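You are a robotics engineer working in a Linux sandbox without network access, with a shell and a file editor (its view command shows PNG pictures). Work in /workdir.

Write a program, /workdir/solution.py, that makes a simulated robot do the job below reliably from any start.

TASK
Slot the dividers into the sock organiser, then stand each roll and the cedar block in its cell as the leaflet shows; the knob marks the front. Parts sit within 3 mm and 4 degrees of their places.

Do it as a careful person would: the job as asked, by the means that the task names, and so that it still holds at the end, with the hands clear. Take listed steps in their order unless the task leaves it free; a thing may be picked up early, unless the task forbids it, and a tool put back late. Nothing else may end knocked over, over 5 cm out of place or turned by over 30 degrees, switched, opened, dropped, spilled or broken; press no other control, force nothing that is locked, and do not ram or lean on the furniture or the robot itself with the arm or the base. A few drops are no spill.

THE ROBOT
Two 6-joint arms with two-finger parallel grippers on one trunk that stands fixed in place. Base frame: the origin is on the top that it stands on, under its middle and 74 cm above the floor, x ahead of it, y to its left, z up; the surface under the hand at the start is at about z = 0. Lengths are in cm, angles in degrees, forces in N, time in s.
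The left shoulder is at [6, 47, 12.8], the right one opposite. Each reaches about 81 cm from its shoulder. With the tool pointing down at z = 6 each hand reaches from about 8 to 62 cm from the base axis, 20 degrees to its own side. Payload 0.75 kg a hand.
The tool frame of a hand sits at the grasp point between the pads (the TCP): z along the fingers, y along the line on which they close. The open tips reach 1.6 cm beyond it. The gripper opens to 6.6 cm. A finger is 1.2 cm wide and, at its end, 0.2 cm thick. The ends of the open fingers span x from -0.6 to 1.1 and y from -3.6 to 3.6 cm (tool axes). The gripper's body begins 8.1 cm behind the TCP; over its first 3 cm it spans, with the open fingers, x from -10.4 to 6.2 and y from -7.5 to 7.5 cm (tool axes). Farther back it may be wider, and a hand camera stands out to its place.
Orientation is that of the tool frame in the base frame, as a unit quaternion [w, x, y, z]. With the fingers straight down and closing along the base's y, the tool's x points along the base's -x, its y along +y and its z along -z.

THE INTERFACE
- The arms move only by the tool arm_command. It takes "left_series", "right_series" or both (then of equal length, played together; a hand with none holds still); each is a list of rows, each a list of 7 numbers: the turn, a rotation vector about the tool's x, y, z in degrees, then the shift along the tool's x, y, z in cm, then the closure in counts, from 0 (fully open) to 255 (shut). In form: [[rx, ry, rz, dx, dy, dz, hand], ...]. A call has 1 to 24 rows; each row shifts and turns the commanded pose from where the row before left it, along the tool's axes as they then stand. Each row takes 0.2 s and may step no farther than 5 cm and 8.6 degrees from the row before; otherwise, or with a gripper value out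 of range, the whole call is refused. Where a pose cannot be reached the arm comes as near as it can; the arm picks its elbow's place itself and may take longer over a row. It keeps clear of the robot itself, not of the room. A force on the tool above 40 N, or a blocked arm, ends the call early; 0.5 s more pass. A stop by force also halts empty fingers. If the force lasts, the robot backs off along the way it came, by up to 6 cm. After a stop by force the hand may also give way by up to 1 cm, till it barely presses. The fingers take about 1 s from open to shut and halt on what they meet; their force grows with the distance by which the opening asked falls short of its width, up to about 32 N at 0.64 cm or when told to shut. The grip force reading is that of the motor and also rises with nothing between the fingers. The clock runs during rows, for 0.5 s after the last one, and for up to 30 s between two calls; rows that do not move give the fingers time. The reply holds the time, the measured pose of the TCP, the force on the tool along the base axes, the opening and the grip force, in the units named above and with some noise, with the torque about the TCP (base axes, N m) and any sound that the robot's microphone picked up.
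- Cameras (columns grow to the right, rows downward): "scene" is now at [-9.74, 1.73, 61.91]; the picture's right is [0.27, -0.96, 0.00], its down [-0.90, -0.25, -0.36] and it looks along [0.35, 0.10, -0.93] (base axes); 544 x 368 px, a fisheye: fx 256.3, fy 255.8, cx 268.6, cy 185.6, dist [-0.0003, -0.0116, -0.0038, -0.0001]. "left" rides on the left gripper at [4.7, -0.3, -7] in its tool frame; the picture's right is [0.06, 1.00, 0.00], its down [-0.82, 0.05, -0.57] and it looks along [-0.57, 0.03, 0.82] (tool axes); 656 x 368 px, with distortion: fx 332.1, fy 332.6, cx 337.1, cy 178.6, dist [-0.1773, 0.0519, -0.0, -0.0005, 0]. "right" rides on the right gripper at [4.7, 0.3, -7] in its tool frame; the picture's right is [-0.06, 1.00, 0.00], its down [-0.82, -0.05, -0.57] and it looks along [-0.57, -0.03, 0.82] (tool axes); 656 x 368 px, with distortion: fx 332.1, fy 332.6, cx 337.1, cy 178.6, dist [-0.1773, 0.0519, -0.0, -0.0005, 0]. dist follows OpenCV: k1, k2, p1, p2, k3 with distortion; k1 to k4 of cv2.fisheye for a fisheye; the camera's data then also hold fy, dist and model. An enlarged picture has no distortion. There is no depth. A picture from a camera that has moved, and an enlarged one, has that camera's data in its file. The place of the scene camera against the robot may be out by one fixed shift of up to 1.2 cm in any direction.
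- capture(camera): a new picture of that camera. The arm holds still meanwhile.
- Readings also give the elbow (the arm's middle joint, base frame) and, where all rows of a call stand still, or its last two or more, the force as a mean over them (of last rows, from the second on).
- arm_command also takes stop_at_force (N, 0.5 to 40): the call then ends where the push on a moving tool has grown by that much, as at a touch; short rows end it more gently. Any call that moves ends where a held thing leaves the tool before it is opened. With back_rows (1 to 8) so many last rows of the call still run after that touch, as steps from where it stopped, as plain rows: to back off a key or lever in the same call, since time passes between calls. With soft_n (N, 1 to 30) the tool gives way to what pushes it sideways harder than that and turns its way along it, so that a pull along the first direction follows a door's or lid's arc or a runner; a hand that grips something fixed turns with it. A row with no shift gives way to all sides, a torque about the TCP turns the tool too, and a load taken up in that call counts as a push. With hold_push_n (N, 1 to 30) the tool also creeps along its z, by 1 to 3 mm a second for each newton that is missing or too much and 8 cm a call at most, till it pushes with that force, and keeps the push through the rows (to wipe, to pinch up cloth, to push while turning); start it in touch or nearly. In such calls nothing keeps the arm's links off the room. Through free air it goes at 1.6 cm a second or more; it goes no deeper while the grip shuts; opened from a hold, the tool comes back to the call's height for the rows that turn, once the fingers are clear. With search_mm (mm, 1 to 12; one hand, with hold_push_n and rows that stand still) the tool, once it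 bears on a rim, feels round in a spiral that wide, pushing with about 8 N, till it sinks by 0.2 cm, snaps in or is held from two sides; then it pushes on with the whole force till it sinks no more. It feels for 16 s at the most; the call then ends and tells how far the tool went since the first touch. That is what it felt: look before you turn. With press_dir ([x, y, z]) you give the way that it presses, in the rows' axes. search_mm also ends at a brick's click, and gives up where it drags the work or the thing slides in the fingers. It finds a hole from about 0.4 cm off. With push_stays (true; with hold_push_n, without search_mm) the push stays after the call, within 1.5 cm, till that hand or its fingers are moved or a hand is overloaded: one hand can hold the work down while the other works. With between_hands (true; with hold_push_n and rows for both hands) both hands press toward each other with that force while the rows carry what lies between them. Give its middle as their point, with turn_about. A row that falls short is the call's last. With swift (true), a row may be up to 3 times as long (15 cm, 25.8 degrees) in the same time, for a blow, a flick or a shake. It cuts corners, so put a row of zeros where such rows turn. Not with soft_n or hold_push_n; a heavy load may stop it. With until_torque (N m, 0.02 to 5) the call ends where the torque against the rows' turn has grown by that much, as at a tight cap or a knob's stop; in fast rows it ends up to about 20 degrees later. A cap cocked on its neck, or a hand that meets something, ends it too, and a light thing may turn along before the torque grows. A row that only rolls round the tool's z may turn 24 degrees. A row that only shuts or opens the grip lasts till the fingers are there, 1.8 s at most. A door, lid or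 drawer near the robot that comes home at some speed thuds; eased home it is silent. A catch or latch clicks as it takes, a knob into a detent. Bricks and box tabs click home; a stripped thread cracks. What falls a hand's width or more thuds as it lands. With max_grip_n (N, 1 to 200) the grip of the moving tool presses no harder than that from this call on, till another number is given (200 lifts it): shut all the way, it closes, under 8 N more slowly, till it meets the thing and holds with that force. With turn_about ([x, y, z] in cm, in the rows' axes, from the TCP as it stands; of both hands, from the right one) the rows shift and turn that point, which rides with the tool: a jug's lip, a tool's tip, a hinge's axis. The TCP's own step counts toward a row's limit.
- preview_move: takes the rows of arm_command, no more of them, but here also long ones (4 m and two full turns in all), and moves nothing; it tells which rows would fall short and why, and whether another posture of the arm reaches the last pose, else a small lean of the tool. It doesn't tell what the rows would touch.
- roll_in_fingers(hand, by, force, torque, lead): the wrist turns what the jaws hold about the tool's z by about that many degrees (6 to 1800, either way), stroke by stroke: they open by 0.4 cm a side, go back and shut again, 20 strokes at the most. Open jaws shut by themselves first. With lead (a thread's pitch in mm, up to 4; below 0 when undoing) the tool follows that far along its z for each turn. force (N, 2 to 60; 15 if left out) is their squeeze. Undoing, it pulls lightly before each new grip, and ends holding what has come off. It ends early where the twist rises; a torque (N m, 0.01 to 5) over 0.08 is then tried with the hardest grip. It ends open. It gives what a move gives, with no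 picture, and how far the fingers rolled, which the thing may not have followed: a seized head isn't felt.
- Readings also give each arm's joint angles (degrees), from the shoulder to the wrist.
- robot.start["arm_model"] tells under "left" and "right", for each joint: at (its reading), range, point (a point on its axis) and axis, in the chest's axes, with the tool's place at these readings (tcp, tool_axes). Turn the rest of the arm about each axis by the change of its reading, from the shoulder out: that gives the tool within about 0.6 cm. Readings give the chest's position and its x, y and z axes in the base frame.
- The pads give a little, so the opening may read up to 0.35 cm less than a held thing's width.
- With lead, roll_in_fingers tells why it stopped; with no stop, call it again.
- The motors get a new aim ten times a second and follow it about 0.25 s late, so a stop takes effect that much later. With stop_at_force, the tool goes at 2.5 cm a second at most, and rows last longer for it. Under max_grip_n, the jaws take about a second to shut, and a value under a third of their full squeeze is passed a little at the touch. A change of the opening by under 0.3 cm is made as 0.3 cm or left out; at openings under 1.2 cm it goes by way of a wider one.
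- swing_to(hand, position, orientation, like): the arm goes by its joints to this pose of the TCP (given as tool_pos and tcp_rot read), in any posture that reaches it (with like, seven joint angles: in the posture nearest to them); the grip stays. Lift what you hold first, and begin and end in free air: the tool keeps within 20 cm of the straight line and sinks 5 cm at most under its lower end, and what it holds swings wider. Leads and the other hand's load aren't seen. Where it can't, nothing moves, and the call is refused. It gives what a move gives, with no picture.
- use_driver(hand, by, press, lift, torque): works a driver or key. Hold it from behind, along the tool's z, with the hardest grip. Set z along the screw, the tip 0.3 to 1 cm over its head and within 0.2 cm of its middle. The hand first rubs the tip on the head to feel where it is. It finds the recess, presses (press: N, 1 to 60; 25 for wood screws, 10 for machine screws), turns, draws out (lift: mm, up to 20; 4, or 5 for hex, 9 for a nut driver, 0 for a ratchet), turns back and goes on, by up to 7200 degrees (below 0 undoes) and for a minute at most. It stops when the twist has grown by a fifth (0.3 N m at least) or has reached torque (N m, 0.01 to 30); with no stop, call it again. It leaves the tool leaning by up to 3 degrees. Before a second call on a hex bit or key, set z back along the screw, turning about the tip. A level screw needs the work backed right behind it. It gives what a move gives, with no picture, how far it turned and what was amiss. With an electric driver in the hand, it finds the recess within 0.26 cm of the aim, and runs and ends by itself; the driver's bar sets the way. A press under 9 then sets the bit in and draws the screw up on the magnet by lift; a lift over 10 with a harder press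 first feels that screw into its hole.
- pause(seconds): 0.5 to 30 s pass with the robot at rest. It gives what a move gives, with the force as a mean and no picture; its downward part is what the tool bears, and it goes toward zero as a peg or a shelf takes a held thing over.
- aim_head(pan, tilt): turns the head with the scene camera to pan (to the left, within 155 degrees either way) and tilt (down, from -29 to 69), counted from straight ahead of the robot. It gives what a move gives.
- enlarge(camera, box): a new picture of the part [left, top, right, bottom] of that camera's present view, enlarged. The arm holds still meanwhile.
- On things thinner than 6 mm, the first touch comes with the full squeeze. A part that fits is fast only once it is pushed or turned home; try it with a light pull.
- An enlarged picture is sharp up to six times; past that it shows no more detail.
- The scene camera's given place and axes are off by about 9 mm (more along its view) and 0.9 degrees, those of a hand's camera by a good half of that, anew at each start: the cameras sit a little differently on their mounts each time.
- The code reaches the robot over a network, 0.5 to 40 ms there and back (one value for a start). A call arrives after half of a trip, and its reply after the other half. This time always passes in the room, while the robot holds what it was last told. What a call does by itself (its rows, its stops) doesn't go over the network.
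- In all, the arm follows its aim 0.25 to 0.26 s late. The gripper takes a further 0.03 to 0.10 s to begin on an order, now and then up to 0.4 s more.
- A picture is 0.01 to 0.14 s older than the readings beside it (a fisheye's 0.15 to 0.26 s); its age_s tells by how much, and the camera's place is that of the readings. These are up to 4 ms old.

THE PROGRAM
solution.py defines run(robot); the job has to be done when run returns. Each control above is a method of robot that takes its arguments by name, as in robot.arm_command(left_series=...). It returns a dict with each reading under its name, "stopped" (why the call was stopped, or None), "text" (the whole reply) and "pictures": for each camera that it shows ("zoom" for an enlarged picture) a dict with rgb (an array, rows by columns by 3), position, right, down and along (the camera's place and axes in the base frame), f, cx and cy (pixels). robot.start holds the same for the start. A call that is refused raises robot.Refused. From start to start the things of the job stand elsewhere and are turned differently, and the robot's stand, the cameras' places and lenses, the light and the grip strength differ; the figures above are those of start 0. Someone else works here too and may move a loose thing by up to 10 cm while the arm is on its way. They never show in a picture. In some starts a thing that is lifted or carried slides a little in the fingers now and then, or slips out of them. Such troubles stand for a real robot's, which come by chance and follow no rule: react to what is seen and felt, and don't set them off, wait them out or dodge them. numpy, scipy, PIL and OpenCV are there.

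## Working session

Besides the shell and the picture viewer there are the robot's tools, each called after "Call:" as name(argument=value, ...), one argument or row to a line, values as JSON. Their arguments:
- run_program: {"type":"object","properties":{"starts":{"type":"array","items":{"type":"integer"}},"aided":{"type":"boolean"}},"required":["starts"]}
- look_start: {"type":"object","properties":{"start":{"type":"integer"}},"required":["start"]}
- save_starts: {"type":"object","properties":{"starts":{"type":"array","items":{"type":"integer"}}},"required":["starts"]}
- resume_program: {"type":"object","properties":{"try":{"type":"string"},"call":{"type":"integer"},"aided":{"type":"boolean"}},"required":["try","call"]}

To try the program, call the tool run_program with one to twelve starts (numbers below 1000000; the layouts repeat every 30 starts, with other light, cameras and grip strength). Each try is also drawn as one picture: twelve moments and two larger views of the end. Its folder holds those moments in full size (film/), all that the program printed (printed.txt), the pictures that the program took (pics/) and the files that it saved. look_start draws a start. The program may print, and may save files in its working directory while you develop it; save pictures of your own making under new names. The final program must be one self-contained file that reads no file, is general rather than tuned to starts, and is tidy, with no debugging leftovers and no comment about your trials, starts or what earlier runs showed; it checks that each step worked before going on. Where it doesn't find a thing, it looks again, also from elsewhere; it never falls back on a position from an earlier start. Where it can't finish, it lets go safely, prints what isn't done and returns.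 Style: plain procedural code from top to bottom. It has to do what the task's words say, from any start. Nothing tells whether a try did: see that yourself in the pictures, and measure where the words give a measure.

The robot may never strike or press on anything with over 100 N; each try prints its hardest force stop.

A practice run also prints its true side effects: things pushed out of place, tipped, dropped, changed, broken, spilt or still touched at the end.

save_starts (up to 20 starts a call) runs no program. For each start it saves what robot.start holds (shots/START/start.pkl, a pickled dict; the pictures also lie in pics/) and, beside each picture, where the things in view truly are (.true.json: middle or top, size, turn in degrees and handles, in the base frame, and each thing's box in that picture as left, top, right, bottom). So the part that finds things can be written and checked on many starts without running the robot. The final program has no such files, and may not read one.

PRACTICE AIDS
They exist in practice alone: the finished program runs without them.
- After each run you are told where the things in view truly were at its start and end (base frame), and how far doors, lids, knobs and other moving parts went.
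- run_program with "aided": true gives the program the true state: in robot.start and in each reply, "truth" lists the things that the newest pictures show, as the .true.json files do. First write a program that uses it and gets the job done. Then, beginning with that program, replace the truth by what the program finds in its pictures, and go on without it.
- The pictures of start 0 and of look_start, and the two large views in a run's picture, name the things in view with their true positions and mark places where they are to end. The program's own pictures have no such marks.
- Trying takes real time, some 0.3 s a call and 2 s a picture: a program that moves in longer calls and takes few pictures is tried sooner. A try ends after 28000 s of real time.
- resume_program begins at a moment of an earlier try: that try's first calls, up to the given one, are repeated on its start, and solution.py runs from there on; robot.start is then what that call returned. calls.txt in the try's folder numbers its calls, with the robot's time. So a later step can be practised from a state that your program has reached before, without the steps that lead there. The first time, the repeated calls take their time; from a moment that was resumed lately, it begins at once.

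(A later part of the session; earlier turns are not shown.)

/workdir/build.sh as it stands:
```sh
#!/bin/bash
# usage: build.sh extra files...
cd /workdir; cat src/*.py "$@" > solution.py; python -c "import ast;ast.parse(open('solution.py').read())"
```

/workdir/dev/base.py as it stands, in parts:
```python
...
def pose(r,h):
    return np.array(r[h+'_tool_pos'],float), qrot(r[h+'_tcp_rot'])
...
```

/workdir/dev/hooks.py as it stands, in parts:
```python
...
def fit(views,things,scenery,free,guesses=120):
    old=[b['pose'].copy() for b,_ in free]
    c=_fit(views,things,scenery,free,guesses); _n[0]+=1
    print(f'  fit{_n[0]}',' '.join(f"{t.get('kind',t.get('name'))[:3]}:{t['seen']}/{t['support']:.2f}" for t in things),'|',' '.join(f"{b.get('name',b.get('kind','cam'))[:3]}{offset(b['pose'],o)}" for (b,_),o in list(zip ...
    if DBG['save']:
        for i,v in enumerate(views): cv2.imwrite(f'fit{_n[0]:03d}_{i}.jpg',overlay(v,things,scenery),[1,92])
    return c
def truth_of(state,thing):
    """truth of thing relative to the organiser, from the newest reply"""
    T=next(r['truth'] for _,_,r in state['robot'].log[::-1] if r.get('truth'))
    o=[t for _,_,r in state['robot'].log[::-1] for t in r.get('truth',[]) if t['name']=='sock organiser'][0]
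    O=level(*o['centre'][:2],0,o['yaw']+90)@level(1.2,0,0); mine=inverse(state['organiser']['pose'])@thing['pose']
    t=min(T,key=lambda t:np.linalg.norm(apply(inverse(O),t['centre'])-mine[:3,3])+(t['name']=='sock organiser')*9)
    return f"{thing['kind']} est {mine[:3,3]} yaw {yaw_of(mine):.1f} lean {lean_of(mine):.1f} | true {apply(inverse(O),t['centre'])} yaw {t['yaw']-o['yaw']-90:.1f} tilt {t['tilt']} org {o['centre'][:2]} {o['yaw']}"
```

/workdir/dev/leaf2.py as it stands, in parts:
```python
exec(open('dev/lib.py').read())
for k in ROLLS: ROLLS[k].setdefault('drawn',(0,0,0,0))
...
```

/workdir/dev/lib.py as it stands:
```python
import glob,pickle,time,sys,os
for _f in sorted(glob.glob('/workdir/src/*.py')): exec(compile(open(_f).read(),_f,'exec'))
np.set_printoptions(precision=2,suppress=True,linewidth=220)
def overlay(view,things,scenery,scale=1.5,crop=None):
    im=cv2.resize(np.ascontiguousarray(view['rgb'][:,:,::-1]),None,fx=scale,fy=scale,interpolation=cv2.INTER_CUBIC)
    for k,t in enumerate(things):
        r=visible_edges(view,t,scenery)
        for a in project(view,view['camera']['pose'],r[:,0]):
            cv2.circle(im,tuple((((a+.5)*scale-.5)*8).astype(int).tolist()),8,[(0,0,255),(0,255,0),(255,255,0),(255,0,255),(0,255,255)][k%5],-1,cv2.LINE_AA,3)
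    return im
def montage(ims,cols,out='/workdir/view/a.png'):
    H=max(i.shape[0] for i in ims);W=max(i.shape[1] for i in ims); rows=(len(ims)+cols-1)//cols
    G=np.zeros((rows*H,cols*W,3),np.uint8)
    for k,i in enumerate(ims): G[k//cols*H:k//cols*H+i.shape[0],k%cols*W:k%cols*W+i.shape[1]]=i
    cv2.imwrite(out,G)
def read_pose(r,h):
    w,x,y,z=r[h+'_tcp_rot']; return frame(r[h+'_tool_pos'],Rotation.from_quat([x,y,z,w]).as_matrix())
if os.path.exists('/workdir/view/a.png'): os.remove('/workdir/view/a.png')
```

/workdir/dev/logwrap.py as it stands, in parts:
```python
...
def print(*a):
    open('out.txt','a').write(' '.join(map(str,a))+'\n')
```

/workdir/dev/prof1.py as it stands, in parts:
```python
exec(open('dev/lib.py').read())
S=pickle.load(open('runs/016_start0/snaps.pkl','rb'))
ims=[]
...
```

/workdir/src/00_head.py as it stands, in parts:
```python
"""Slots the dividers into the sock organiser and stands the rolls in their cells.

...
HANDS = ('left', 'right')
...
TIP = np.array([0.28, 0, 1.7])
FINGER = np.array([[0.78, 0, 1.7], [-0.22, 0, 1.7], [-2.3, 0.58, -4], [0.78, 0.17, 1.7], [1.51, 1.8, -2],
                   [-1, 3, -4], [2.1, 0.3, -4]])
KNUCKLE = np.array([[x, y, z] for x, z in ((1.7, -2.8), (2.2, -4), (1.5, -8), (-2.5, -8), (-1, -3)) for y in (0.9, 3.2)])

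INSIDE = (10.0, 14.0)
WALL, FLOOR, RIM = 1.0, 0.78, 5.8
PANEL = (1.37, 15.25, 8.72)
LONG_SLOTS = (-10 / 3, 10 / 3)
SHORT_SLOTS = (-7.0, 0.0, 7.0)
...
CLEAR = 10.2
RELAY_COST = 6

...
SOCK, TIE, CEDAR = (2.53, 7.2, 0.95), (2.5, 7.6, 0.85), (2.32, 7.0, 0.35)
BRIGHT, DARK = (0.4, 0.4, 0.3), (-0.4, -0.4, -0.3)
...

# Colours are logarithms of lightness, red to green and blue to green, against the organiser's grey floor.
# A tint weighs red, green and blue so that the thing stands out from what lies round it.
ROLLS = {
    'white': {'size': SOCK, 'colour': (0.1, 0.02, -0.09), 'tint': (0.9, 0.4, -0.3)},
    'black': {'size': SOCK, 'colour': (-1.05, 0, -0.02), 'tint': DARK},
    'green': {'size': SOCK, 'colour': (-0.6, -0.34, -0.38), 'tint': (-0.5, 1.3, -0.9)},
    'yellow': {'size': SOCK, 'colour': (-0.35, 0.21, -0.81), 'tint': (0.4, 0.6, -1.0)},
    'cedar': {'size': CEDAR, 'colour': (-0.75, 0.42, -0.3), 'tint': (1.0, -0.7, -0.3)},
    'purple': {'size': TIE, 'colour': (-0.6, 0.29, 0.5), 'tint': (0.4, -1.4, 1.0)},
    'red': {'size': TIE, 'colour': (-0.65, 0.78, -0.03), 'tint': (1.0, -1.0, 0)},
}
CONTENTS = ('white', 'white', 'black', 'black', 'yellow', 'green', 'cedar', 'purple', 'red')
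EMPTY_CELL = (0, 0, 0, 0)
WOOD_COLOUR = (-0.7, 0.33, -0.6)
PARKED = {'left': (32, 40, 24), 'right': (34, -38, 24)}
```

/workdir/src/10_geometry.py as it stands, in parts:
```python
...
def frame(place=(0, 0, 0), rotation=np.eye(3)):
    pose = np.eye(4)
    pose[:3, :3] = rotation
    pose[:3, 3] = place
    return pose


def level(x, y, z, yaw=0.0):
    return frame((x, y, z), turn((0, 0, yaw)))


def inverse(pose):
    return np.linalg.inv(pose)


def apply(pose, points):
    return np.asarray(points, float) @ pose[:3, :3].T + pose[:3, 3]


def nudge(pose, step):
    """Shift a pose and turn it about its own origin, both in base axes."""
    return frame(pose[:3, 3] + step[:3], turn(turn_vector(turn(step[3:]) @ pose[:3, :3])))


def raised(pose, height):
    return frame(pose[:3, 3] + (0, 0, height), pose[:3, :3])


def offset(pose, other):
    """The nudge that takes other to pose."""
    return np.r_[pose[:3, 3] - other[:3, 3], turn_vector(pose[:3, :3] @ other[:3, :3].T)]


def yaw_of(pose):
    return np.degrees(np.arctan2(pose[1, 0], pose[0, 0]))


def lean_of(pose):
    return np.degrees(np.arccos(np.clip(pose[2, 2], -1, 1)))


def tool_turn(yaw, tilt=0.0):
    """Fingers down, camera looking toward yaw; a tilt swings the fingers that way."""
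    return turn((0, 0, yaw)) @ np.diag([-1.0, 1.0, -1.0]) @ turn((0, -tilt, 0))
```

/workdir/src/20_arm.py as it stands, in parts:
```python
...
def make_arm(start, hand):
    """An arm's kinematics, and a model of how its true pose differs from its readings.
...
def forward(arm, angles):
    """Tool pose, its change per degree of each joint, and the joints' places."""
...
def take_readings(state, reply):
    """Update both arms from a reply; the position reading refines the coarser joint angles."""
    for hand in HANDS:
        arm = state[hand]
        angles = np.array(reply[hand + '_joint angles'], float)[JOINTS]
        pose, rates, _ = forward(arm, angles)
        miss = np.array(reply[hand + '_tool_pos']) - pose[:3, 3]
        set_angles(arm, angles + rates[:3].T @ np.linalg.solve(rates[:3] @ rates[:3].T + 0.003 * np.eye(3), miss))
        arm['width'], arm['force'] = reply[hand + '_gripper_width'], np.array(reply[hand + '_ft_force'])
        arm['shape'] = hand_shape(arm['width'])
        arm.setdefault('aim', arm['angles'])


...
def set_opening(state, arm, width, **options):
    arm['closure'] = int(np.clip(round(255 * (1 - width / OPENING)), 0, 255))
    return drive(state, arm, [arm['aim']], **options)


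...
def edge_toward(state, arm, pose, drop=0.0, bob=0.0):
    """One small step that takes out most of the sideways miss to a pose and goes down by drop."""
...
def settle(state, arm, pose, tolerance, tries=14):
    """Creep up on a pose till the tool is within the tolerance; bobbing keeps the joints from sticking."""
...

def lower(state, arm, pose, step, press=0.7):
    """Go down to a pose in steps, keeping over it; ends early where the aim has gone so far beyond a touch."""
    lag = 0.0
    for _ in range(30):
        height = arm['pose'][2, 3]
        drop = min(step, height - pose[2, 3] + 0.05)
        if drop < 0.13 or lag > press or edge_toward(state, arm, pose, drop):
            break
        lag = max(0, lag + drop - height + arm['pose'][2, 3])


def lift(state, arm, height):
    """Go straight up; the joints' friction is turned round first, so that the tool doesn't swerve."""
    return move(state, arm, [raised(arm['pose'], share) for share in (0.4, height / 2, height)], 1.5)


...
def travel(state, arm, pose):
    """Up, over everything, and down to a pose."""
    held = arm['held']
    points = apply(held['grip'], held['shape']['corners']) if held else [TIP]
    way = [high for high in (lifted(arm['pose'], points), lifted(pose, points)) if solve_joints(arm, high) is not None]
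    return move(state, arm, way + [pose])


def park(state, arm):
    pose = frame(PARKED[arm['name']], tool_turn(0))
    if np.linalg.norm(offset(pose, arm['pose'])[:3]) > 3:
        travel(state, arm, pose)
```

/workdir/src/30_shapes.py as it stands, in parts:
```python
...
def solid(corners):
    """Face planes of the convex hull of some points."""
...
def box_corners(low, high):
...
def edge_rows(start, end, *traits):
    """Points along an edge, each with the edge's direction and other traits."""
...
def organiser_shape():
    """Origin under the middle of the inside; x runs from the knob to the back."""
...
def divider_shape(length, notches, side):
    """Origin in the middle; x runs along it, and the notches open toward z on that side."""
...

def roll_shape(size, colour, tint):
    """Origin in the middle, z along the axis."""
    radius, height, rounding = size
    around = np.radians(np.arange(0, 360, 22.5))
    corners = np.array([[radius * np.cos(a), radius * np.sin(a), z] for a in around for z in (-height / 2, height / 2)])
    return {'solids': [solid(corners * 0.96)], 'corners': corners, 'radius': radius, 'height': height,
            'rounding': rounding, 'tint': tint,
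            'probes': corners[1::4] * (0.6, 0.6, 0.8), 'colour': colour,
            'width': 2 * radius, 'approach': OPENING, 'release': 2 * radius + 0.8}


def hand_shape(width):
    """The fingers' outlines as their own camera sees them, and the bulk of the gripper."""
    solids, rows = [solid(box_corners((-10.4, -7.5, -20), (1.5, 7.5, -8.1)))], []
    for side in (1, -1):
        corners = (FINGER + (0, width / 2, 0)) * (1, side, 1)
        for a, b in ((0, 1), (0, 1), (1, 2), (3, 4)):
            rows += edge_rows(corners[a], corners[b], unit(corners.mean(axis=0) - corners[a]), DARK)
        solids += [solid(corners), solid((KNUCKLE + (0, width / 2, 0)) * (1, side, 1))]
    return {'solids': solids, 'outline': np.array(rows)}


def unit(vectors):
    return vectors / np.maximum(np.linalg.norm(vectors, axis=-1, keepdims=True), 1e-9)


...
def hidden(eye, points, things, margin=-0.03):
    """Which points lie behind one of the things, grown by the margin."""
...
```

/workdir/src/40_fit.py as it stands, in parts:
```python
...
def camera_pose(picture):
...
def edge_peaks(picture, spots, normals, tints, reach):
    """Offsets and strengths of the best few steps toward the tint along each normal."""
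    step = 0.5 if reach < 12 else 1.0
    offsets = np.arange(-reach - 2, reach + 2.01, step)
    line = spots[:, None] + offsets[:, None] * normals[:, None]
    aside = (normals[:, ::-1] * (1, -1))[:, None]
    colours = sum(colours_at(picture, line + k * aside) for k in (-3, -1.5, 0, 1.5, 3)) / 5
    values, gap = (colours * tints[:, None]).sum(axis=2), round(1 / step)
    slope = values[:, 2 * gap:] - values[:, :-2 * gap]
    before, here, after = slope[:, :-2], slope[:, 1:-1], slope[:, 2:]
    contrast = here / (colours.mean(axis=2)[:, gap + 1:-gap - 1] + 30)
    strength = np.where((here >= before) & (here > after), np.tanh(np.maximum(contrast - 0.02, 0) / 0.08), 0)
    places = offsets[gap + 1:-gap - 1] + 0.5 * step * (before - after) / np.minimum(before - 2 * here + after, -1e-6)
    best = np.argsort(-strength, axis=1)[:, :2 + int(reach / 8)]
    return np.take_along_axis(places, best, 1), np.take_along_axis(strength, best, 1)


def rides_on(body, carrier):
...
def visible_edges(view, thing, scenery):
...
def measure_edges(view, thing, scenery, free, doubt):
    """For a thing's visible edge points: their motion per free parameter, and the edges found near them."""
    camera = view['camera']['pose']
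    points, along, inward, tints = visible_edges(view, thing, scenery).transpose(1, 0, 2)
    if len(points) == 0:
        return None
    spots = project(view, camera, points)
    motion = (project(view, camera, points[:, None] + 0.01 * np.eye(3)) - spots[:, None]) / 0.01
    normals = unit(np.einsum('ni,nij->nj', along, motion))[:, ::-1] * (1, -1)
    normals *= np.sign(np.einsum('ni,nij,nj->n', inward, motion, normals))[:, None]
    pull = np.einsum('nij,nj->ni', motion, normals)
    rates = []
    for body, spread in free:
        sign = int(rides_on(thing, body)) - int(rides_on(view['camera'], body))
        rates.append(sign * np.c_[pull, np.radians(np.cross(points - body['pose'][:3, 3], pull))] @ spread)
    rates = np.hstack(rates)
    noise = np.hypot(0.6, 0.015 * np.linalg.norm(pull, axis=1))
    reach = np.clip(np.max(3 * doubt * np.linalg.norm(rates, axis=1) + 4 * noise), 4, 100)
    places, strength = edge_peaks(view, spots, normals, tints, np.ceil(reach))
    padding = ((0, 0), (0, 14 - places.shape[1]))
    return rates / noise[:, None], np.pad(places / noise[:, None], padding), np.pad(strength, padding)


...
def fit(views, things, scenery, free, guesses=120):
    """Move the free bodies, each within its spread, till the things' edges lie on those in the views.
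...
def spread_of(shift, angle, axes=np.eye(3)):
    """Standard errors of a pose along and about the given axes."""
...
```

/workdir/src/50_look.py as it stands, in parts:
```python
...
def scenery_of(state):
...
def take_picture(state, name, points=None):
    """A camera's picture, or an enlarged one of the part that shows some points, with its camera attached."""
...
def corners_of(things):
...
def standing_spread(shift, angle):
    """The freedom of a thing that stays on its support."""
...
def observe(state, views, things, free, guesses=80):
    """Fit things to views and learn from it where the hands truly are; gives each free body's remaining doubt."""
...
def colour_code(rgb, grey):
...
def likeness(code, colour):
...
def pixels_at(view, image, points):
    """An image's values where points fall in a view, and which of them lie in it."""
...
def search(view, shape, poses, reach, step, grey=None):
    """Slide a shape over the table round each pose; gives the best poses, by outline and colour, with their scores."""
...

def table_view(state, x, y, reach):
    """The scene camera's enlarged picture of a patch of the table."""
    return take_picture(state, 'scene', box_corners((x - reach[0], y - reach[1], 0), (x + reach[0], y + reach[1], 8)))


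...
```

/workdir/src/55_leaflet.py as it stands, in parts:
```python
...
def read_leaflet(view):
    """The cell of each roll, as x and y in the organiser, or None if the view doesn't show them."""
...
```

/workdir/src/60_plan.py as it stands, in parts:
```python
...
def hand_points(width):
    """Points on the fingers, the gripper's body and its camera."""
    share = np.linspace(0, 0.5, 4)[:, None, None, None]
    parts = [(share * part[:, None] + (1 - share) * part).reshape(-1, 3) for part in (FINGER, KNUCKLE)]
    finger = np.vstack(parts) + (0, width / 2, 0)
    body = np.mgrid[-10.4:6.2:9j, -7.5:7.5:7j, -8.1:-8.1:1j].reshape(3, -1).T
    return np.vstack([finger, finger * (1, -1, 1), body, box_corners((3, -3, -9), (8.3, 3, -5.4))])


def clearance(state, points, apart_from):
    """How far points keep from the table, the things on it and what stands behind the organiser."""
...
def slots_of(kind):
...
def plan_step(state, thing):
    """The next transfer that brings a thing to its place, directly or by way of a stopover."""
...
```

```bash
cd /workdir && df -h . | tail -1; du -sh runs/016_start0 runs/016_start0/log.pkl; python - <<'E'
p='/workdir/src/00_head.py'; s=open(p).read()
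a=s.index("# Colours are log"); b=s.index("CONTENTS =")
s=s[:a]+'''# Colours are logarithms of lightness, red to green and blue to green, against the organiser's grey floor.
# Drawn colours are against the leaflet's paper, with the pattern's contrast as a fourth figure.
# A tint weighs red, green and blue so that the thing stands out from what lies round it.
ROLLS = {
    'white': {'size': SOCK, 'colour': (0.1, 0.02, -0.09), 'drawn': (-0.33, 0, -0.05, 0.19), 'tint': (0.9, 0.4, -0.3)},
    'black': {'size': SOCK, 'colour': (-1.05, 0, -0.02), 'drawn': (-0.69, 0, 0, 0.21), 'tint': DARK},
    'yellow': {'size': SOCK, 'colour': (-0.35, 0.21, -0.81), 'drawn': (-0.83, 0.2, -0.8, 0.18), 'tint': (0.4, 0.6, -1)},
    'green': {'size': SOCK, 'colour': (-0.6, -0.34, -0.38), 'drawn': (-1.13, -0.44, -0.38, 0.14), 'tint': (-0.5, 1.3, -0.9)},
    'cedar': {'size': CEDAR, 'colour': (-0.75, 0.42, -0.3), 'drawn': (-1.11, 0.41, -0.19, 0.02), 'tint': (1, -0.7, -0.3)},
    'purple': {'size': TIE, 'colour': (-0.6, 0.29, 0.5), 'drawn': (-1.1, 0.24, 0.53, 0.09), 'tint': (0.4, -1.4, 1)},
    'red': {'size': TIE, 'colour': (-0.65, 0.78, -0.03), 'drawn': (-1.17, 0.77, 0.04, 0.1), 'tint': (1, -1, 0)},
}
'''+s[b:]
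s=s.replace("EMPTY_CELL = (0, 0, 0, 0)","EMPTY_CELL = (-0.72, -0.02, 0.04, 0.02)")
open(p,'w').write(s)
p='/workdir/src/30_shapes.py'; s=open(p).read()
s=s.replace('''def roll_shape(size, colour, tint):
    """Origin in the middle, z along the axis."""
    radius, height, rounding = size
''','''def roll_shape(kind):
    """Origin in the middle, z along the axis."""
    (radius, height, rounding), colour, tint = (ROLLS[kind][trait] for trait in ('size', 'colour', 'tint'))
''')
a=s.index("def hand_shape"); b=s.index("def unit")
s=s[:a]+'''def arm_shape(width, joints):
    """The fingers' outlines as their own camera sees them, and the bulk of the arm, in the tool's frame."""
    cube = box_corners((-3, -3, -3), (3, 3, 3))
    solids = [solid(box_corners((-10.4, -7.5, -13), (3, 7.5, -8.1))), solid(CAMERA_BODY + (0.6, 0, -0.9))]
    solids += [solid(np.vstack([cube + a, cube + b])) for a, b in zip(joints[1:5], [*joints[2:5], (0, 0, -12)])]
    rows = []
    for side in (1, -1):
        corners = (FINGER + (0, width / 2, 0)) * (1, side, 1)
        for a, b in ((0, 1), (0, 1), (1, 2), (3, 4)):
            rows += edge_rows(corners[a], corners[b], unit(corners.mean(axis=0) - corners[a]), DARK)
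        solids += [solid(corners), solid((KNUCKLE + (0, width / 2, 0)) * (1, side, 1))]
    return {'solids': solids, 'outline': np.array(rows)}


'''+s[b:]
open(p,'w').write(s)
p='/workdir/src/00_head.py'; s=open(p).read()
s=s.replace("\nINSIDE =","CAMERA_BODY = np.array([[x, y, z] for x, z in ((2.6, -8.5), (6.8, -5.5), (8.5, -8), (4.3, -11)) for y in (-3, 3)])\n\nINSIDE =")
open(p,'w').write(s)
p='/workdir/src/20_arm.py'; s=open(p).read()
s=s.replace("""        pose, rates, _ = forward(arm, angles)
        miss = np.array""","""        pose, rates, joints = forward(arm, angles)
        miss = np.array""").replace("hand_shape(arm['width'])","arm_shape(arm['width'], apply(inverse(pose), joints))")
a=s.index("def lower("); b=s.index("def lift(")
s=s[:a]+'''def lower(state, arm, pose, step):
    """Go down to a pose in steps, keeping over it; ends early where the tool bears on something."""
    lag = 0.0
    for _ in range(30):
        height = arm['pose'][2, 3]
        drop = min(step, height - pose[2, 3] + 0.05)
        if drop < 0.13 or lag > (0.5 if arm['force'][2] > 8.5 else 1.8) or edge_toward(state, arm, pose, drop):
            break
        lag = max(0, lag + drop - height + arm['pose'][2, 3])


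'''+s[b:]
open(p,'w').write(s)
p='/workdir/src/60_plan.py'; s=open(p).read()
s=s.replace("box_corners((3, -3, -9), (8.3, 3, -5.4))","CAMERA_BODY")
open(p,'w').write(s)
E
cat > dev/prof2.py <<'E'
exec(open('dev/lib.py').read())
S=pickle.load(open('runs/016_start0/snaps.pkl','rb'))
SH={'organiser':organiser_shape(),'long':divider_shape(27.8,SHORT_SLOTS,1),'short':divider_shape(19.8,LONG_SLOTS,-1)}
J=np.array([[0,0,-40]]*4+[[0,0,-20]])
def build(s):
    sc=[]
    for t in s['scenery']:
        t=dict(t); t['carrier']=None
        if t['name']: t['shape']=arm_shape(t['width'],J); t['angles']=0
        else: t['shape']=SH.get(t['kind']) or roll_shape(t['kind'])
        sc.append(t)
    return sc
src=open('src/40_fit.py').read()
for variant in ('signed','abs'):
    exec(src.replace("    before, here, after = slope","    slope=np.abs(slope)\n    before, here, after = slope") if variant=='abs' else src)
    R={}
    for k,vi in ((3,0),(50,0),(52,0),(53,0),(54,0),(56,0),(57,0),(58,0),(60,0),(61,0),(62,0)):
        s=S[k-1]; sc=build(s); v=s['views'][vi]
        for t in sc:
            if t['kind'] in ROLLS and len(visible_edges(v,t,sc))>25:
                fit([v],[t],sc,[(t,spread_of((.3,.3,.1),.3))],12); a=t['support']; P=t['pose']; b=[]
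                for d in ((3,0),(0,3),(-3,0),(0,-3)):
                    t['pose']=level(*d,0)@P; fit([v],[t],sc,[(t,standing_spread(.4,.3))],12); b.append(t['support'] if t['seen']>20 else 0)
                t['pose']=P; R.setdefault(t['kind'],[]).append((a,max(b)))
    for k,r in R.items(): print(variant,k,np.array(r).T[0],np.array(r).T[1])
E
python dev/prof2.py
```

```text
/dev/vda        252G  2.2G   79G   3% /
231M	runs/016_start0
signed white [0.76 0.64 0.35 0.44 0.63 0.29 0.57 0.56 0.49 0.63 0.58] [0.14 0.18 0.14 0.1  0.15 0.17 0.15 0.13 0.19 0.26 0.21]
signed black [0.79 0.6  0.5  0.43] [0.16 0.16 0.19 0.14]
signed yellow [0.85] [0.05]
signed green [0.78 0.58 0.57] [0.02 0.04 0.05]
signed cedar [0.96 0.75] [0.04 0.22]
signed purple [0.55 0.6 ] [0.03 0.06]
signed red [0.91 0.79] [0.04 0.07]
abs white [0.79 0.66 0.44 0.57 0.63 0.4  0.59 0.58 0.65 0.65 0.67] [0.17 0.27 0.21 0.16 0.25 0.24 0.25 0.22 0.34 0.44 0.35]
abs black [0.81 0.61 0.6  0.51] [0.17 0.16 0.24 0.24]
abs yellow [0.85] [0.06]
abs green [0.78 0.58 0.58] [0.03 0.05 0.06]
abs cedar [0.96 0.75] [0.08 0.22]
abs purple [0.55 0.6 ] [0.03 0.06]
abs red [0.91 0.79] [0.09 0.08]
```

```bash
cd /workdir && python - <<'E'
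p='/workdir/src/40_fit.py'; s=open(p).read()
s=s.replace("noise = np.hypot(0.6, 0.015 * np.linalg.norm(pull, axis=1))","noise = np.hypot(0.6, thing['shape'].get('slack', 0.015) * np.linalg.norm(pull, axis=1))")
open(p,'w').write(s)
p='/workdir/src/30_shapes.py'; s=open(p).read()
s=s.replace("'rounding': rounding, 'tint': tint,\n            'probes'","'rounding': rounding, 'slack': 0.035, 'tint': tint, 'probes'")
open(p,'w').write(s)
p='/workdir/src/50_look.py'; s=open(p).read()
s=s[:s.index("def table_view")]+'''def table_view(state, middle, reach):
    """The scene camera's enlarged picture of a patch of the table."""
    return take_picture(state, 'scene', box_corners((*np.subtract(middle, reach), 0), (*np.add(middle, reach), 8)))


def set_pose(state, body, pose):
    """Put a body at a pose, with all that rides on it."""
    for thing in state['things']:
        if thing is not body and rides_on(thing, body):
            thing['pose'] = pose @ inverse(body['pose']) @ thing['pose']
    body['pose'] = pose


def learn_grey(state, view):
    """Take the organiser's bare floor as a camera's measure for colours."""
    floor = apply(state['organiser']['pose'], [[x, y, FLOOR] for x in range(-4, 7, 2) for y in range(-8, 9, 2)])
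    colours, inside = pixels_at(view, view['rgb'], floor)
    inside &= ~hidden(view['camera']['pose'][:3, 3], floor + (0, 0, 0.1), scenery_of(state))
    view['camera']['grey'] = np.median(colours[inside], axis=0)


def find_organiser(state):
    """Find the organiser and, the first time, the error of the scene camera by it."""
    organiser, eye = state['organiser'], state['eye']
    known, first = [organiser['pose']] if 'grey' in eye else [], 'grey' not in eye
    view = take_picture(state, 'scene')
    turned = [level(35, 0, 0, yaw) for yaw in range(-32, 33, 4)]
    for pose in known + [pose for _, pose in search(view, organiser['shape'], turned, (20, 25), 1.0)[:3]]:
        set_pose(state, organiser, pose)
        view = take_picture(state, 'scene', corners_of([organiser]))
        free = [(organiser, standing_spread(2, 4))] + [(eye, spread_of(0.6, 0.6))] * first
        fit([view], [organiser], scenery_of(state), free)
        if organiser['support'] > 0.55:
            if first:
                eye['correction'] = eye['pose'] @ inverse(camera_pose(view))
                state['backdrop'] = organiser['pose'] @ level(INSIDE[0] + WALL + 1.5, 0, 0)
                learn_grey(state, view)
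            return True
    return False


def is_there(state, views, thing):
    """Whether a thing that has just been fitted to some views shows in them, by its outline and a roll by its colour."""
    if thing['kind'] not in ROLLS:
        return thing['support'] > 0.45
    others, matches = [other for other in scenery_of(state) if other is not thing], []
    probes = apply(thing['pose'], thing['shape']['probes'])
    for view in views:
        colours, inside = pixels_at(view, cv2.blur(view['rgb'].astype(np.float32), (5, 5)), probes)
        inside &= ~hidden(view['camera']['pose'][:3, 3], probes, others, 0.1)
        matches += list(likeness(colour_code(colours[inside], view['camera']['grey']), thing['shape']['colour']))
    thing['match'] = np.mean(matches) if matches else 0.0
    return thing['support'] > 0.3 and thing['match'] > 0.2


def resting_poses(thing, middle):
    """The ways in which a thing can stand on the table."""
    yaws = [0] if thing['kind'] in ROLLS else range(0, 180, 3)
    return [level(*middle, 0.4 + thing['shape']['height'] / 2, yaw) for yaw in yaws]


def find_things(state, views):
    """Search the views, each of a patch of the table, for the things without a pose."""
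    for kind in dict.fromkeys(thing['kind'] for thing in state['things']):
        lost = [thing for thing in state['things'] if thing['kind'] == kind and 'pose' not in thing]
        if not lost:
            continue
        shape, found = lost[0]['shape'], []
        for view, (middle, reach) in zip(views, PATCHES):
            found += search(view, shape, resting_poses(lost[0], middle), reach, 0.35, view['camera']['grey'])
        for score, pose in sorted(found, key=lambda candidate: -candidate[0]):
            if lost and score > 0.3 and clearance(state, apply(pose, shape['probes']), None) > 0.9:
                lost[0]['score'] = score
                lost.pop(0)['pose'] = pose


def check_things(state, views, doubt):
    """Fit each thing where it is thought to be; one that isn't there loses its pose."""
    gone = []
    for thing in state['things'][1:]:
        if 'pose' in thing:
            fit(views, [thing], scenery_of(state), [(thing, standing_spread(doubt, 2 * doubt))], 20)
            gone += [] if is_there(state, views, thing) else [thing]
    for thing in gone:
        forget(thing)


def forget(thing):
    del thing['pose']
    thing.update(carrier=None, placed=False)


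def survey(state):
    """With the arms out of the way, find again whatever is no longer where it was."""
    for hand in HANDS:
        park(state, state[hand])
    if not find_organiser(state):
        return False
    views = [table_view(state, middle, reach) for middle, reach in PATCHES]
    check_things(state, views, 0.2)
    if any('pose' not in thing for thing in state['things']):
        find_things(state, views)
        check_things(state, views, 0.2)
    return True


'''
open(p,'w').write(s)
p='/workdir/src/00_head.py'; s=open(p).read()
s=s.replace("PARKED =","PATCHES = (((33, 33), (23, 18)), ((33, 0), (23, 16)), ((33, -33), (23, 18)))\nPARKED =")
open(p,'w').write(s)
E
cat > src/70_act.py <<'E'
# ---------------------------------------------------------------- picking and placing

def calibrate(state, arm):
    """Learn how the hand's camera sits by the fingers, and the arm's errors from two views of the organiser."""
    organiser, side = state['organiser'], np.sign(arm['points'][0, 1])
    for x, y, yaw in ((-5, 9, -40), (2, 12, -100)):
        travel(state, arm, organiser['pose'] @ frame((x, y * side, 20), tool_turn(yaw * side, 5)))
        take_readings(state, state['robot'].pause(seconds=0.5))
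        view = take_picture(state, arm['name'])
        if 'grey' not in arm['camera']:
            arm['camera']['pose'] = arm['pose'] @ inverse(forward(arm, arm['angles'])[0]) @ camera_pose(view)
            fit([view], [arm], [], [(arm['camera'], spread_of(0.4, 0.3))])
            arm['mount'] = inverse(arm['pose']) @ arm['camera']['pose']
        observe(state, [view], [organiser], [], 200)
        learn_grey(state, view)
    park(state, arm)


def grip_spread(arm, doubt, swing):
    """The freedom of a held thing: it slides along the pads and swings about the fingertips."""
    spread = spread_of(np.array([0.3, 0.08, 0.3]) * doubt, (1.5 * doubt, swing, 0.5 * doubt), arm['pose'][:3, :3])
    lever = arm['held']['pose'][:3, 3] - apply(arm['pose'], TIP)
    spread[:3, 3:] = np.radians(np.cross(spread[3:, 3:].T, lever)).T
    return spread


def look(state, arm, thing, spread):
    """Measure a thing and what stands round it with the hand's and the scene camera; tells whether it was there."""
    organiser, around, free = state['organiser'], [], [(thing, spread)]
    for other in state['things']:
        reach = 24 if other is organiser else 13
        if other is not thing and 'pose' in other and np.linalg.norm(other['pose'][:2, 3] - thing['pose'][:2, 3]) < reach:
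            around.append(other)
            if other.get('carrier') is None:
                free.append((other, standing_spread(0.15, 0.3)))
    views = [take_picture(state, arm['name']), take_picture(state, 'scene', corners_of([thing] + around))]
    observe(state, views, [thing] + around, free)
    return is_there(state, views, thing)


def holds(arm, thing):
    return abs(arm['width'] + 0.13 - thing['shape']['width']) < 0.1 + 0.1 * thing['shape']['width']


def let_go(state, arm, width):
    """Open the fingers and draw them up."""
    set_opening(state, arm, width)
    if arm['held']:
        arm['held']['carrier'], arm['held'] = None, None
    lift(state, arm, 4)


def pick(state, arm, thing, grip):
    """Take a thing up; tells what went wrong, if anything did."""
    set_opening(state, arm, thing['shape']['approach'])
    if travel(state, arm, raised(thing['pose'] @ grip, 3.6)):
        return 'the hand could not get to it'
    thing.update(carrier=None, placed=False)
    if not look(state, arm, thing, standing_spread(0.5, 1)):
        return 'it was not where it had been'
    tool = thing['pose'] @ grip
    settle(state, arm, raised(tool, 3), (0.15, 0.15, 0.6, 0.8, 0.8, 0.6))
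    lower(state, arm, tool, 1.0)
    print('at grasp', offset(arm['pose'], tool))
    set_opening(state, arm, 0)
    if not holds(arm, thing):
        let_go(state, arm, thing['shape']['approach'])
        return 'the fingers missed it'
    grip = inverse(arm['pose']) @ thing['pose']
    grip[1, 3] -= apply(grip, apply(inverse(grip), TIP) * (1, 0, 1))[1]
    thing.update(carrier=arm, grip=grip)
    arm['held'] = thing
    lift(state, arm, 4)
    return None


def tool_for(state, thing, place, height):
    """The tool pose that has the held thing at some height over a place in the organiser's frame."""
    return raised(state['organiser']['pose'] @ place, height) @ inverse(thing['grip'])


def miss_of(state, thing, place):
    return offset(inverse(state['organiser']['pose']) @ thing['pose'], place)


def enter(state, arm, thing, place, gate):
    """Lower a held divider past the height at which it meets its slots, trying anew while it catches on them."""
    for _ in range(7):
        for _ in range(2):
            settle(state, arm, tool_for(state, thing, place, gate + 0.5), (0.06, 0.06, 0.25, 0.3, 0.3, 0.25), 9)
            if not holds(arm, thing) or not look(state, arm, thing, grip_spread(arm, 0.4, 1)):
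                return False
            print('hover', gate, miss_of(state, thing, place))
            if (np.abs(miss_of(state, thing, place)) < (0.08, 0.08, 9, 0.5, 0.5, 0.3)).all():
                break
        lower(state, arm, tool_for(state, thing, place, gate - 1.3), 0.4)
        if not holds(arm, thing) or not look(state, arm, thing, grip_spread(arm, 0.4, 3)):
            return False
        print('entered', miss_of(state, thing, place))
        if corners_of([thing])[:, 2].max() < RIM + gate - 0.7:
            return True
        lift(state, arm, gate + 1.5 - miss_of(state, thing, place)[2])
    return False


def put(state, arm, thing, place):
    """Set the held thing down at a place in the organiser's frame; tells what went wrong, if anything did."""
    aside = state['organiser']['pose'][:3, 0] * (thing['kind'] == 'short')
    stopped = travel(state, arm, nudge(tool_for(state, thing, place, 6.5), np.r_[aside, 0, 0, 0]))
    if not holds(arm, thing):
        return 'it slipped out of the fingers'
    if stopped:
        return 'the hand could not get to its place'
    before = thing['grip']
    if not look(state, arm, thing, grip_spread(arm, 1, 3)) and not look(state, arm, thing, grip_spread(arm, 3, 10)):
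        return 'it could not be seen in the hand'
    print('above', miss_of(state, thing, place), 'slid', offset(thing['grip'], before))
    if thing['kind'] in ROLLS:
        settle(state, arm, tool_for(state, thing, place, 5.8), (0.2, 0.2, 0.6, 1, 1, 5))
        lower(state, arm, tool_for(state, thing, place, 0.7), 1.5)
        if not holds(arm, thing) or not look(state, arm, thing, grip_spread(arm, 0.5, 2)):
            return 'it slipped out of the fingers'
        print('low', miss_of(state, thing, place), 'slid', offset(thing['grip'], before))
        settle(state, arm, tool_for(state, thing, place, 0.5), (0.08, 0.08, 0.3, 1, 1, 5), 8)
    elif not all(enter(state, arm, thing, place, gate) for gate in GATES[thing['kind']]):
        return 'it did not go into its slots'
    lower(state, arm, tool_for(state, thing, place, -0.05), 0.6)
    print('down', miss_of(state, thing, place))
    let_go(state, arm, thing['shape']['release'])
    thing['pose'] = state['organiser']['pose'] @ place
    if not look(state, arm, thing, spread_of((0.2, 0.2, 0.05 if thing['kind'] in ROLLS else 0.3), 0.5)):
        return 'it was not where it had been put'
    print('left', miss_of(state, thing, place))
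    return None


E
sed -i "s/^RELAY_COST = 6/RELAY_COST = 6\nGATES = {'long': (5.0,), 'short': (5.0, 2.5)}/" src/00_head.py
cat > src/90_run.py <<'E'
# ---------------------------------------------------------------- the job

def is_placed(state, thing):
    miss = miss_of(state, thing, thing['place'])
    return np.linalg.norm(miss[:3]) < 0.23 and lean_of(thing['pose']) < 3


def transfer(state, thing):
    """Bring a thing one step nearer to its place; tells what went wrong, if anything did."""
    step = plan_step(state, thing)
    if step is None:
        return 'no hand can reach it'
    arm, place = step['arm'], inverse(state['organiser']['pose']) @ step['goal']
    print('=====', len(state['robot'].log), thing['kind'], describe(step))
    park(state, state['left' if arm['name'] == 'right' else 'right'])
    thing['pose'] = step['start']
    trouble = pick(state, arm, thing, step['grip']) or put(state, arm, thing, place)
    if arm['held']:
        let_go(state, arm, thing['shape']['approach'])
    if not trouble and is_placed(state, thing):
        thing.update(placed=True, carrier=state['organiser'])
    return trouble


def run(robot):
    organiser = {'kind': 'organiser', 'shape': organiser_shape()}
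    dividers = [{'kind': 'long', 'shape': divider_shape(27.8, SHORT_SLOTS, 1), 'place': place} for place in slots_of('long')]
    dividers += [{'kind': 'short', 'shape': divider_shape(19.8, LONG_SLOTS, -1), 'place': place} for place in slots_of('short')]
    rolls = [{'kind': kind, 'shape': roll_shape(kind)} for kind in CONTENTS]
    state = {'robot': robot, 'eye': {'correction': np.eye(4)}, 'organiser': organiser, 'things': [organiser, *dividers, *rolls],
             **{hand: make_arm(robot.start, hand) for hand in HANDS}}
    DBG['state'] = state
    take_readings(state, robot.aim_head(pan=0, tilt=58))
    if not survey(state):
        print('Nothing is done: the organiser was not found.')
        return
    cells = read_leaflet(table_view(state, apply(state['backdrop'], (7, -14, 0))[:2], (8, 24)))
    print(cells, [(t['kind'], round(t.get('score', 0), 2), round(t.get('support', 0), 2), round(t.get('match', 0), 2)) for t in state['things']])
    for roll, cell in zip(rolls, cells):
        roll['place'] = level(*cell, FLOOR + roll['shape']['height'] / 2)
    for hand in HANDS[::-1]:
        calibrate(state, state[hand])
    for thing in dividers + rolls:
        for _ in range(6):
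            if thing.get('placed'):
                break
            trouble = transfer(state, thing) if 'pose' in thing else 'it was not found'
            print('RESULT', trouble, truth_of(state, thing) if 'pose' in thing else '', round(thing.get('support', 0), 2), round(thing.get('match', 0), 2))
            if trouble:
                survey(state)
                print('lost', [t['kind'] for t in state['things'] if 'pose' not in t])
                if trouble == 'it was not found':
                    break
    survey(state)
    print('END', [(t['kind'], round(t.get('support', 0), 2), round(t.get('match', 0), 2)) for t in state['things']])
    print('not done', [t['kind'] for t in dividers + rolls if not t.get('placed')])
E
sed -i '/read_panel.codes/d' src/55_leaflet.py
cat > dev/logwrap.py <<'E'


import pickle, time
np.set_printoptions(precision=2,suppress=True,linewidth=200)
class Log:
    def __init__(s,robot): s.robot=robot; s.log=[('start',{},robot.start)]; s.start=robot.start; s.Refused=robot.Refused
    def __getattr__(s,n):
        def f(**k):
            r=getattr(s.robot,n)(**k); s.log.append((n,k,{**r,'pictures':{c:{a:b for a,b in p.items() if a!='rgb'} for c,p in r.get('pictures',{}).items()}}))
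            if r.get('stopped'): print('STOP',len(s.log)-1,r['stopped'])
            if 'sound' in r.get('text','') or 'thud' in r.get('text',''): print('SOUND',len(s.log)-1,[l for l in r['text'].split('\n') if 'sound' in l or 'thud' in l])
            return r
        return f
    def save(s): pickle.dump(s.log,open('log.pkl','wb'))
_p=print
def print(*a):
    open('out.txt','a').write(' '.join(map(str,a))+'\n')
_run=run
def run(robot):
    robot=Log(robot); t0=time.process_time(); t1=time.time()
    try: _run(robot)
    finally: robot.save(); print('cpu',round(time.process_time()-t0),'wall',round(time.time()-t1))
def describe(p):
    g=p['grip']; return f"{p['arm']['name'][0]} c{p['cost']:.1f} al{apply(g,TIP)[0]:.1f} ti{np.degrees(np.arctan2(g[0,2],-g[2,2])):.0f} yaw{yaw_of(p['start']):.0f}>{yaw_of(p['goal']):.0f} {p['start'][:2,3].round()}>{p['goal'][:2,3].round()}"
E
python - <<'E'
p='/workdir/dev/hooks.py'; s=open(p).read()
s=s.replace("    if DBG['save']:","    if DBG['save'] and not (len(things)==1 and len(views)==3):").replace("print(f'  fit{_n[0]}',","print(f'  fit{_n[0]}@{len(DBG[\"state\"][\"robot\"].log)}',")
s=s.replace("    T=next(r['truth'] for _,_,r in state['robot'].log[::-1] if r.get('truth'))\n","    T=next((r['truth'] for _,_,r in state['robot'].log[::-1] if r.get('truth')),None)\n    if T is None: return ''\n")
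s=s.replace("""return f"{thing['kind']} est {mine[:3,3]} yaw {yaw_of(mine):.1f} lean {lean_of(mine):.1f} | true {apply(inverse(O),t['centre'])} yaw {t['yaw']-o['yaw']-90:.1f} tilt {t['tilt']} org {o['centre'][:2]} {o['yaw']}\"""","""return f"{thing['kind']} est {mine[:3,3]} true {apply(inverse(O),t['centre'])} tilt {t['tilt']} org {o['centre'][:2]} {o['yaw']}\"""")
open(p,'w').write(s)
E
./build.sh dev/logwrap.py dev/hooks.py
```

```text
(no output)
```

Call:
run_program(
  starts=[3,2],
  aided=true,
)

```text
start 3: the program ran to its end; ended at 1678 s after 1434 calls; force stops 7, the hardest at 42 N; side effects: none; picture: runs/017_start3/film.png
truly, at the start (base frame, cm): sock organiser middle [36.5, 2.0, 4.4], turned -90.0 degrees; long divider middle [44.6, 34.7, 2.9], turned -88.0 degrees; long divider middle [40.6, 34.5, 2.9], turned -88.0 degrees; short divider middle [36.6, 34.4, 2.9], turned -88.0 degrees; short divider middle [32.6, 34.3, 2.9], turned -88.0 degrees; short divider middle [28.6, 34.1, 2.9], turned -88.0 degrees; sock roll middle [35.5, -37.2, 4.0], turned -90.0 degrees; sock roll middle [43.7, -20.8, 4.0], turned -90.0 degrees; sock roll middle [27.3, -29.0, 4.0], turned -90.0 degrees; sock roll middle [43.7, -37.2, 4.0], turned -90.0 degrees; sock roll middle [43.7, -29.0, 4.0], turned -90.0 degrees; sock roll middle [27.3, -37.2, 4.0], turned -90.0 degrees; rolled tie middle [35.5, -20.8, 4.2], turned -90.0 degrees; rolled tie middle [27.3, -20.8, 4.2], turned -90.0 degrees; cedar block middle [35.5, -29.0, 3.9], turned -90.0 degrees; sock tray middle [35.5, -29.0, 0.6], turned -90.0 degrees
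truly, at the end (base frame, cm): sock organiser middle [34.9, 14.6, 4.4], turned -84.0 degrees; long divider middle [39.5, 15.2, 3.3], turned -84.0 degrees; long divider middle [32.9, 14.2, 3.3], turned -84.0 degrees; short divider middle [36.2, 14.7, 3.3], turned -172.0 degrees; short divider middle [37.1, 7.8, 6.6], turned -172.0 degrees; short divider middle [36.8, 8.5, 5.8], turned 8.0 degrees; sock roll middle [41.9, 25.8, 4.4], turned 7.0 degrees; sock roll middle [42.6, 18.9, 4.4], turned 21.0 degrees; sock roll middle [35.8, 18.2, 4.4], turned -24.0 degrees; sock roll middle [35.1, 25.0, 4.4], turned 6.0 degrees; sock roll middle [28.4, 24.3, 4.4], turned 22.0 degrees; sock roll middle [29.2, 17.5, 4.4], turned -9.0 degrees; rolled tie middle [43.8, 5.2, 4.6], turned -59.0 degrees; rolled tie middle [37.4, 4.4, 4.6], turned -68.0 degrees; cedar block middle [30.0, 10.4, 4.3], turned -83.0 degrees; divider tray middle [33.9, 44.9, 1.0], turned -85.0 degrees
truly, parts that move: socket bar switch turns from -6 (shut) to 6 (open) degrees: -6 at the start, -6 to -6 on the way, -6 at the end

start 2: the program ran to its end; ended at 1502 s after 1340 calls; force stops 5, the hardest at 40 N; side effects: none; picture: runs/017_start2/film.png
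truly, at the start (base frame, cm): sock organiser middle [36.5, -8.0, 4.4], turned -90.0 degrees; long divider middle [43.0, 25.0, 2.9], turned -90.0 degrees; long divider middle [39.0, 25.0, 2.9], turned -90.0 degrees; short divider middle [35.0, 25.0, 2.9], turned -90.0 degrees; short divider middle [31.0, 25.0, 2.9], turned -90.0 degrees; short divider middle [27.0, 25.0, 2.9], turned -90.0 degrees; sock roll middle [35.5, -47.2, 4.0], turned -90.0 degrees; sock roll middle [43.7, -30.8, 4.0], turned -90.0 degrees; sock roll middle [27.3, -39.0, 4.0], turned -90.0 degrees; sock roll middle [43.7, -47.2, 4.0], turned -90.0 degrees; sock roll middle [43.7, -39.0, 4.0], turned -90.0 degrees; sock roll middle [27.3, -47.2, 4.0], turned -90.0 degrees; rolled tie middle [36.1, -29.4, 4.2], turned -89.0 degrees; rolled tie middle [27.3, -30.8, 4.2], turned -90.0 degrees; cedar block middle [35.5, -39.0, 3.9], turned -90.0 degrees; divider tray middle [35.0, 25.0, 1.0], turned -90.0 degrees
truly, at the end (base frame, cm): sock organiser middle [36.9, -7.0, 4.4], turned -89.0 degrees; long divider middle [41.4, -6.8, 3.3], turned -89.0 degrees; long divider middle [34.8, -7.2, 3.3], turned -89.0 degrees; short divider middle [38.0, 0.0, 3.3], turned 3.0 degrees; short divider middle [38.4, -14.0, 6.6], turned 4.0 degrees; short divider middle [38.1, -7.0, 3.3], turned 3.0 degrees; sock roll middle [33.0, -45.7, 4.0], turned -89.0 degrees; sock roll middle [44.3, 4.6, 4.4], turned -121.0 degrees; sock roll middle [38.0, 3.5, 4.4], turned -74.0 degrees; sock roll middle [38.1, -2.9, 4.4], turned -52.0 degrees; sock roll middle [31.4, 3.4, 4.4], turned -73.0 degrees; sock roll middle [31.5, -3.6, 4.4], turned -47.0 degrees; rolled tie middle [45.2, -17.4, 4.6], turned -101.0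 degrees; rolled tie middle [38.5, -17.6, 4.6], turned -76.0 degrees; cedar block middle [31.6, -10.5, 4.3], turned -74.0 degrees; sock tray middle [35.5, -39.0, 0.6], turned -90.0 degrees
truly, parts that move: socket bar switch turns from -6 (shut) to 6 (open) degrees: -6 at the start, -6 to -6 on the way, -6 at the end
```

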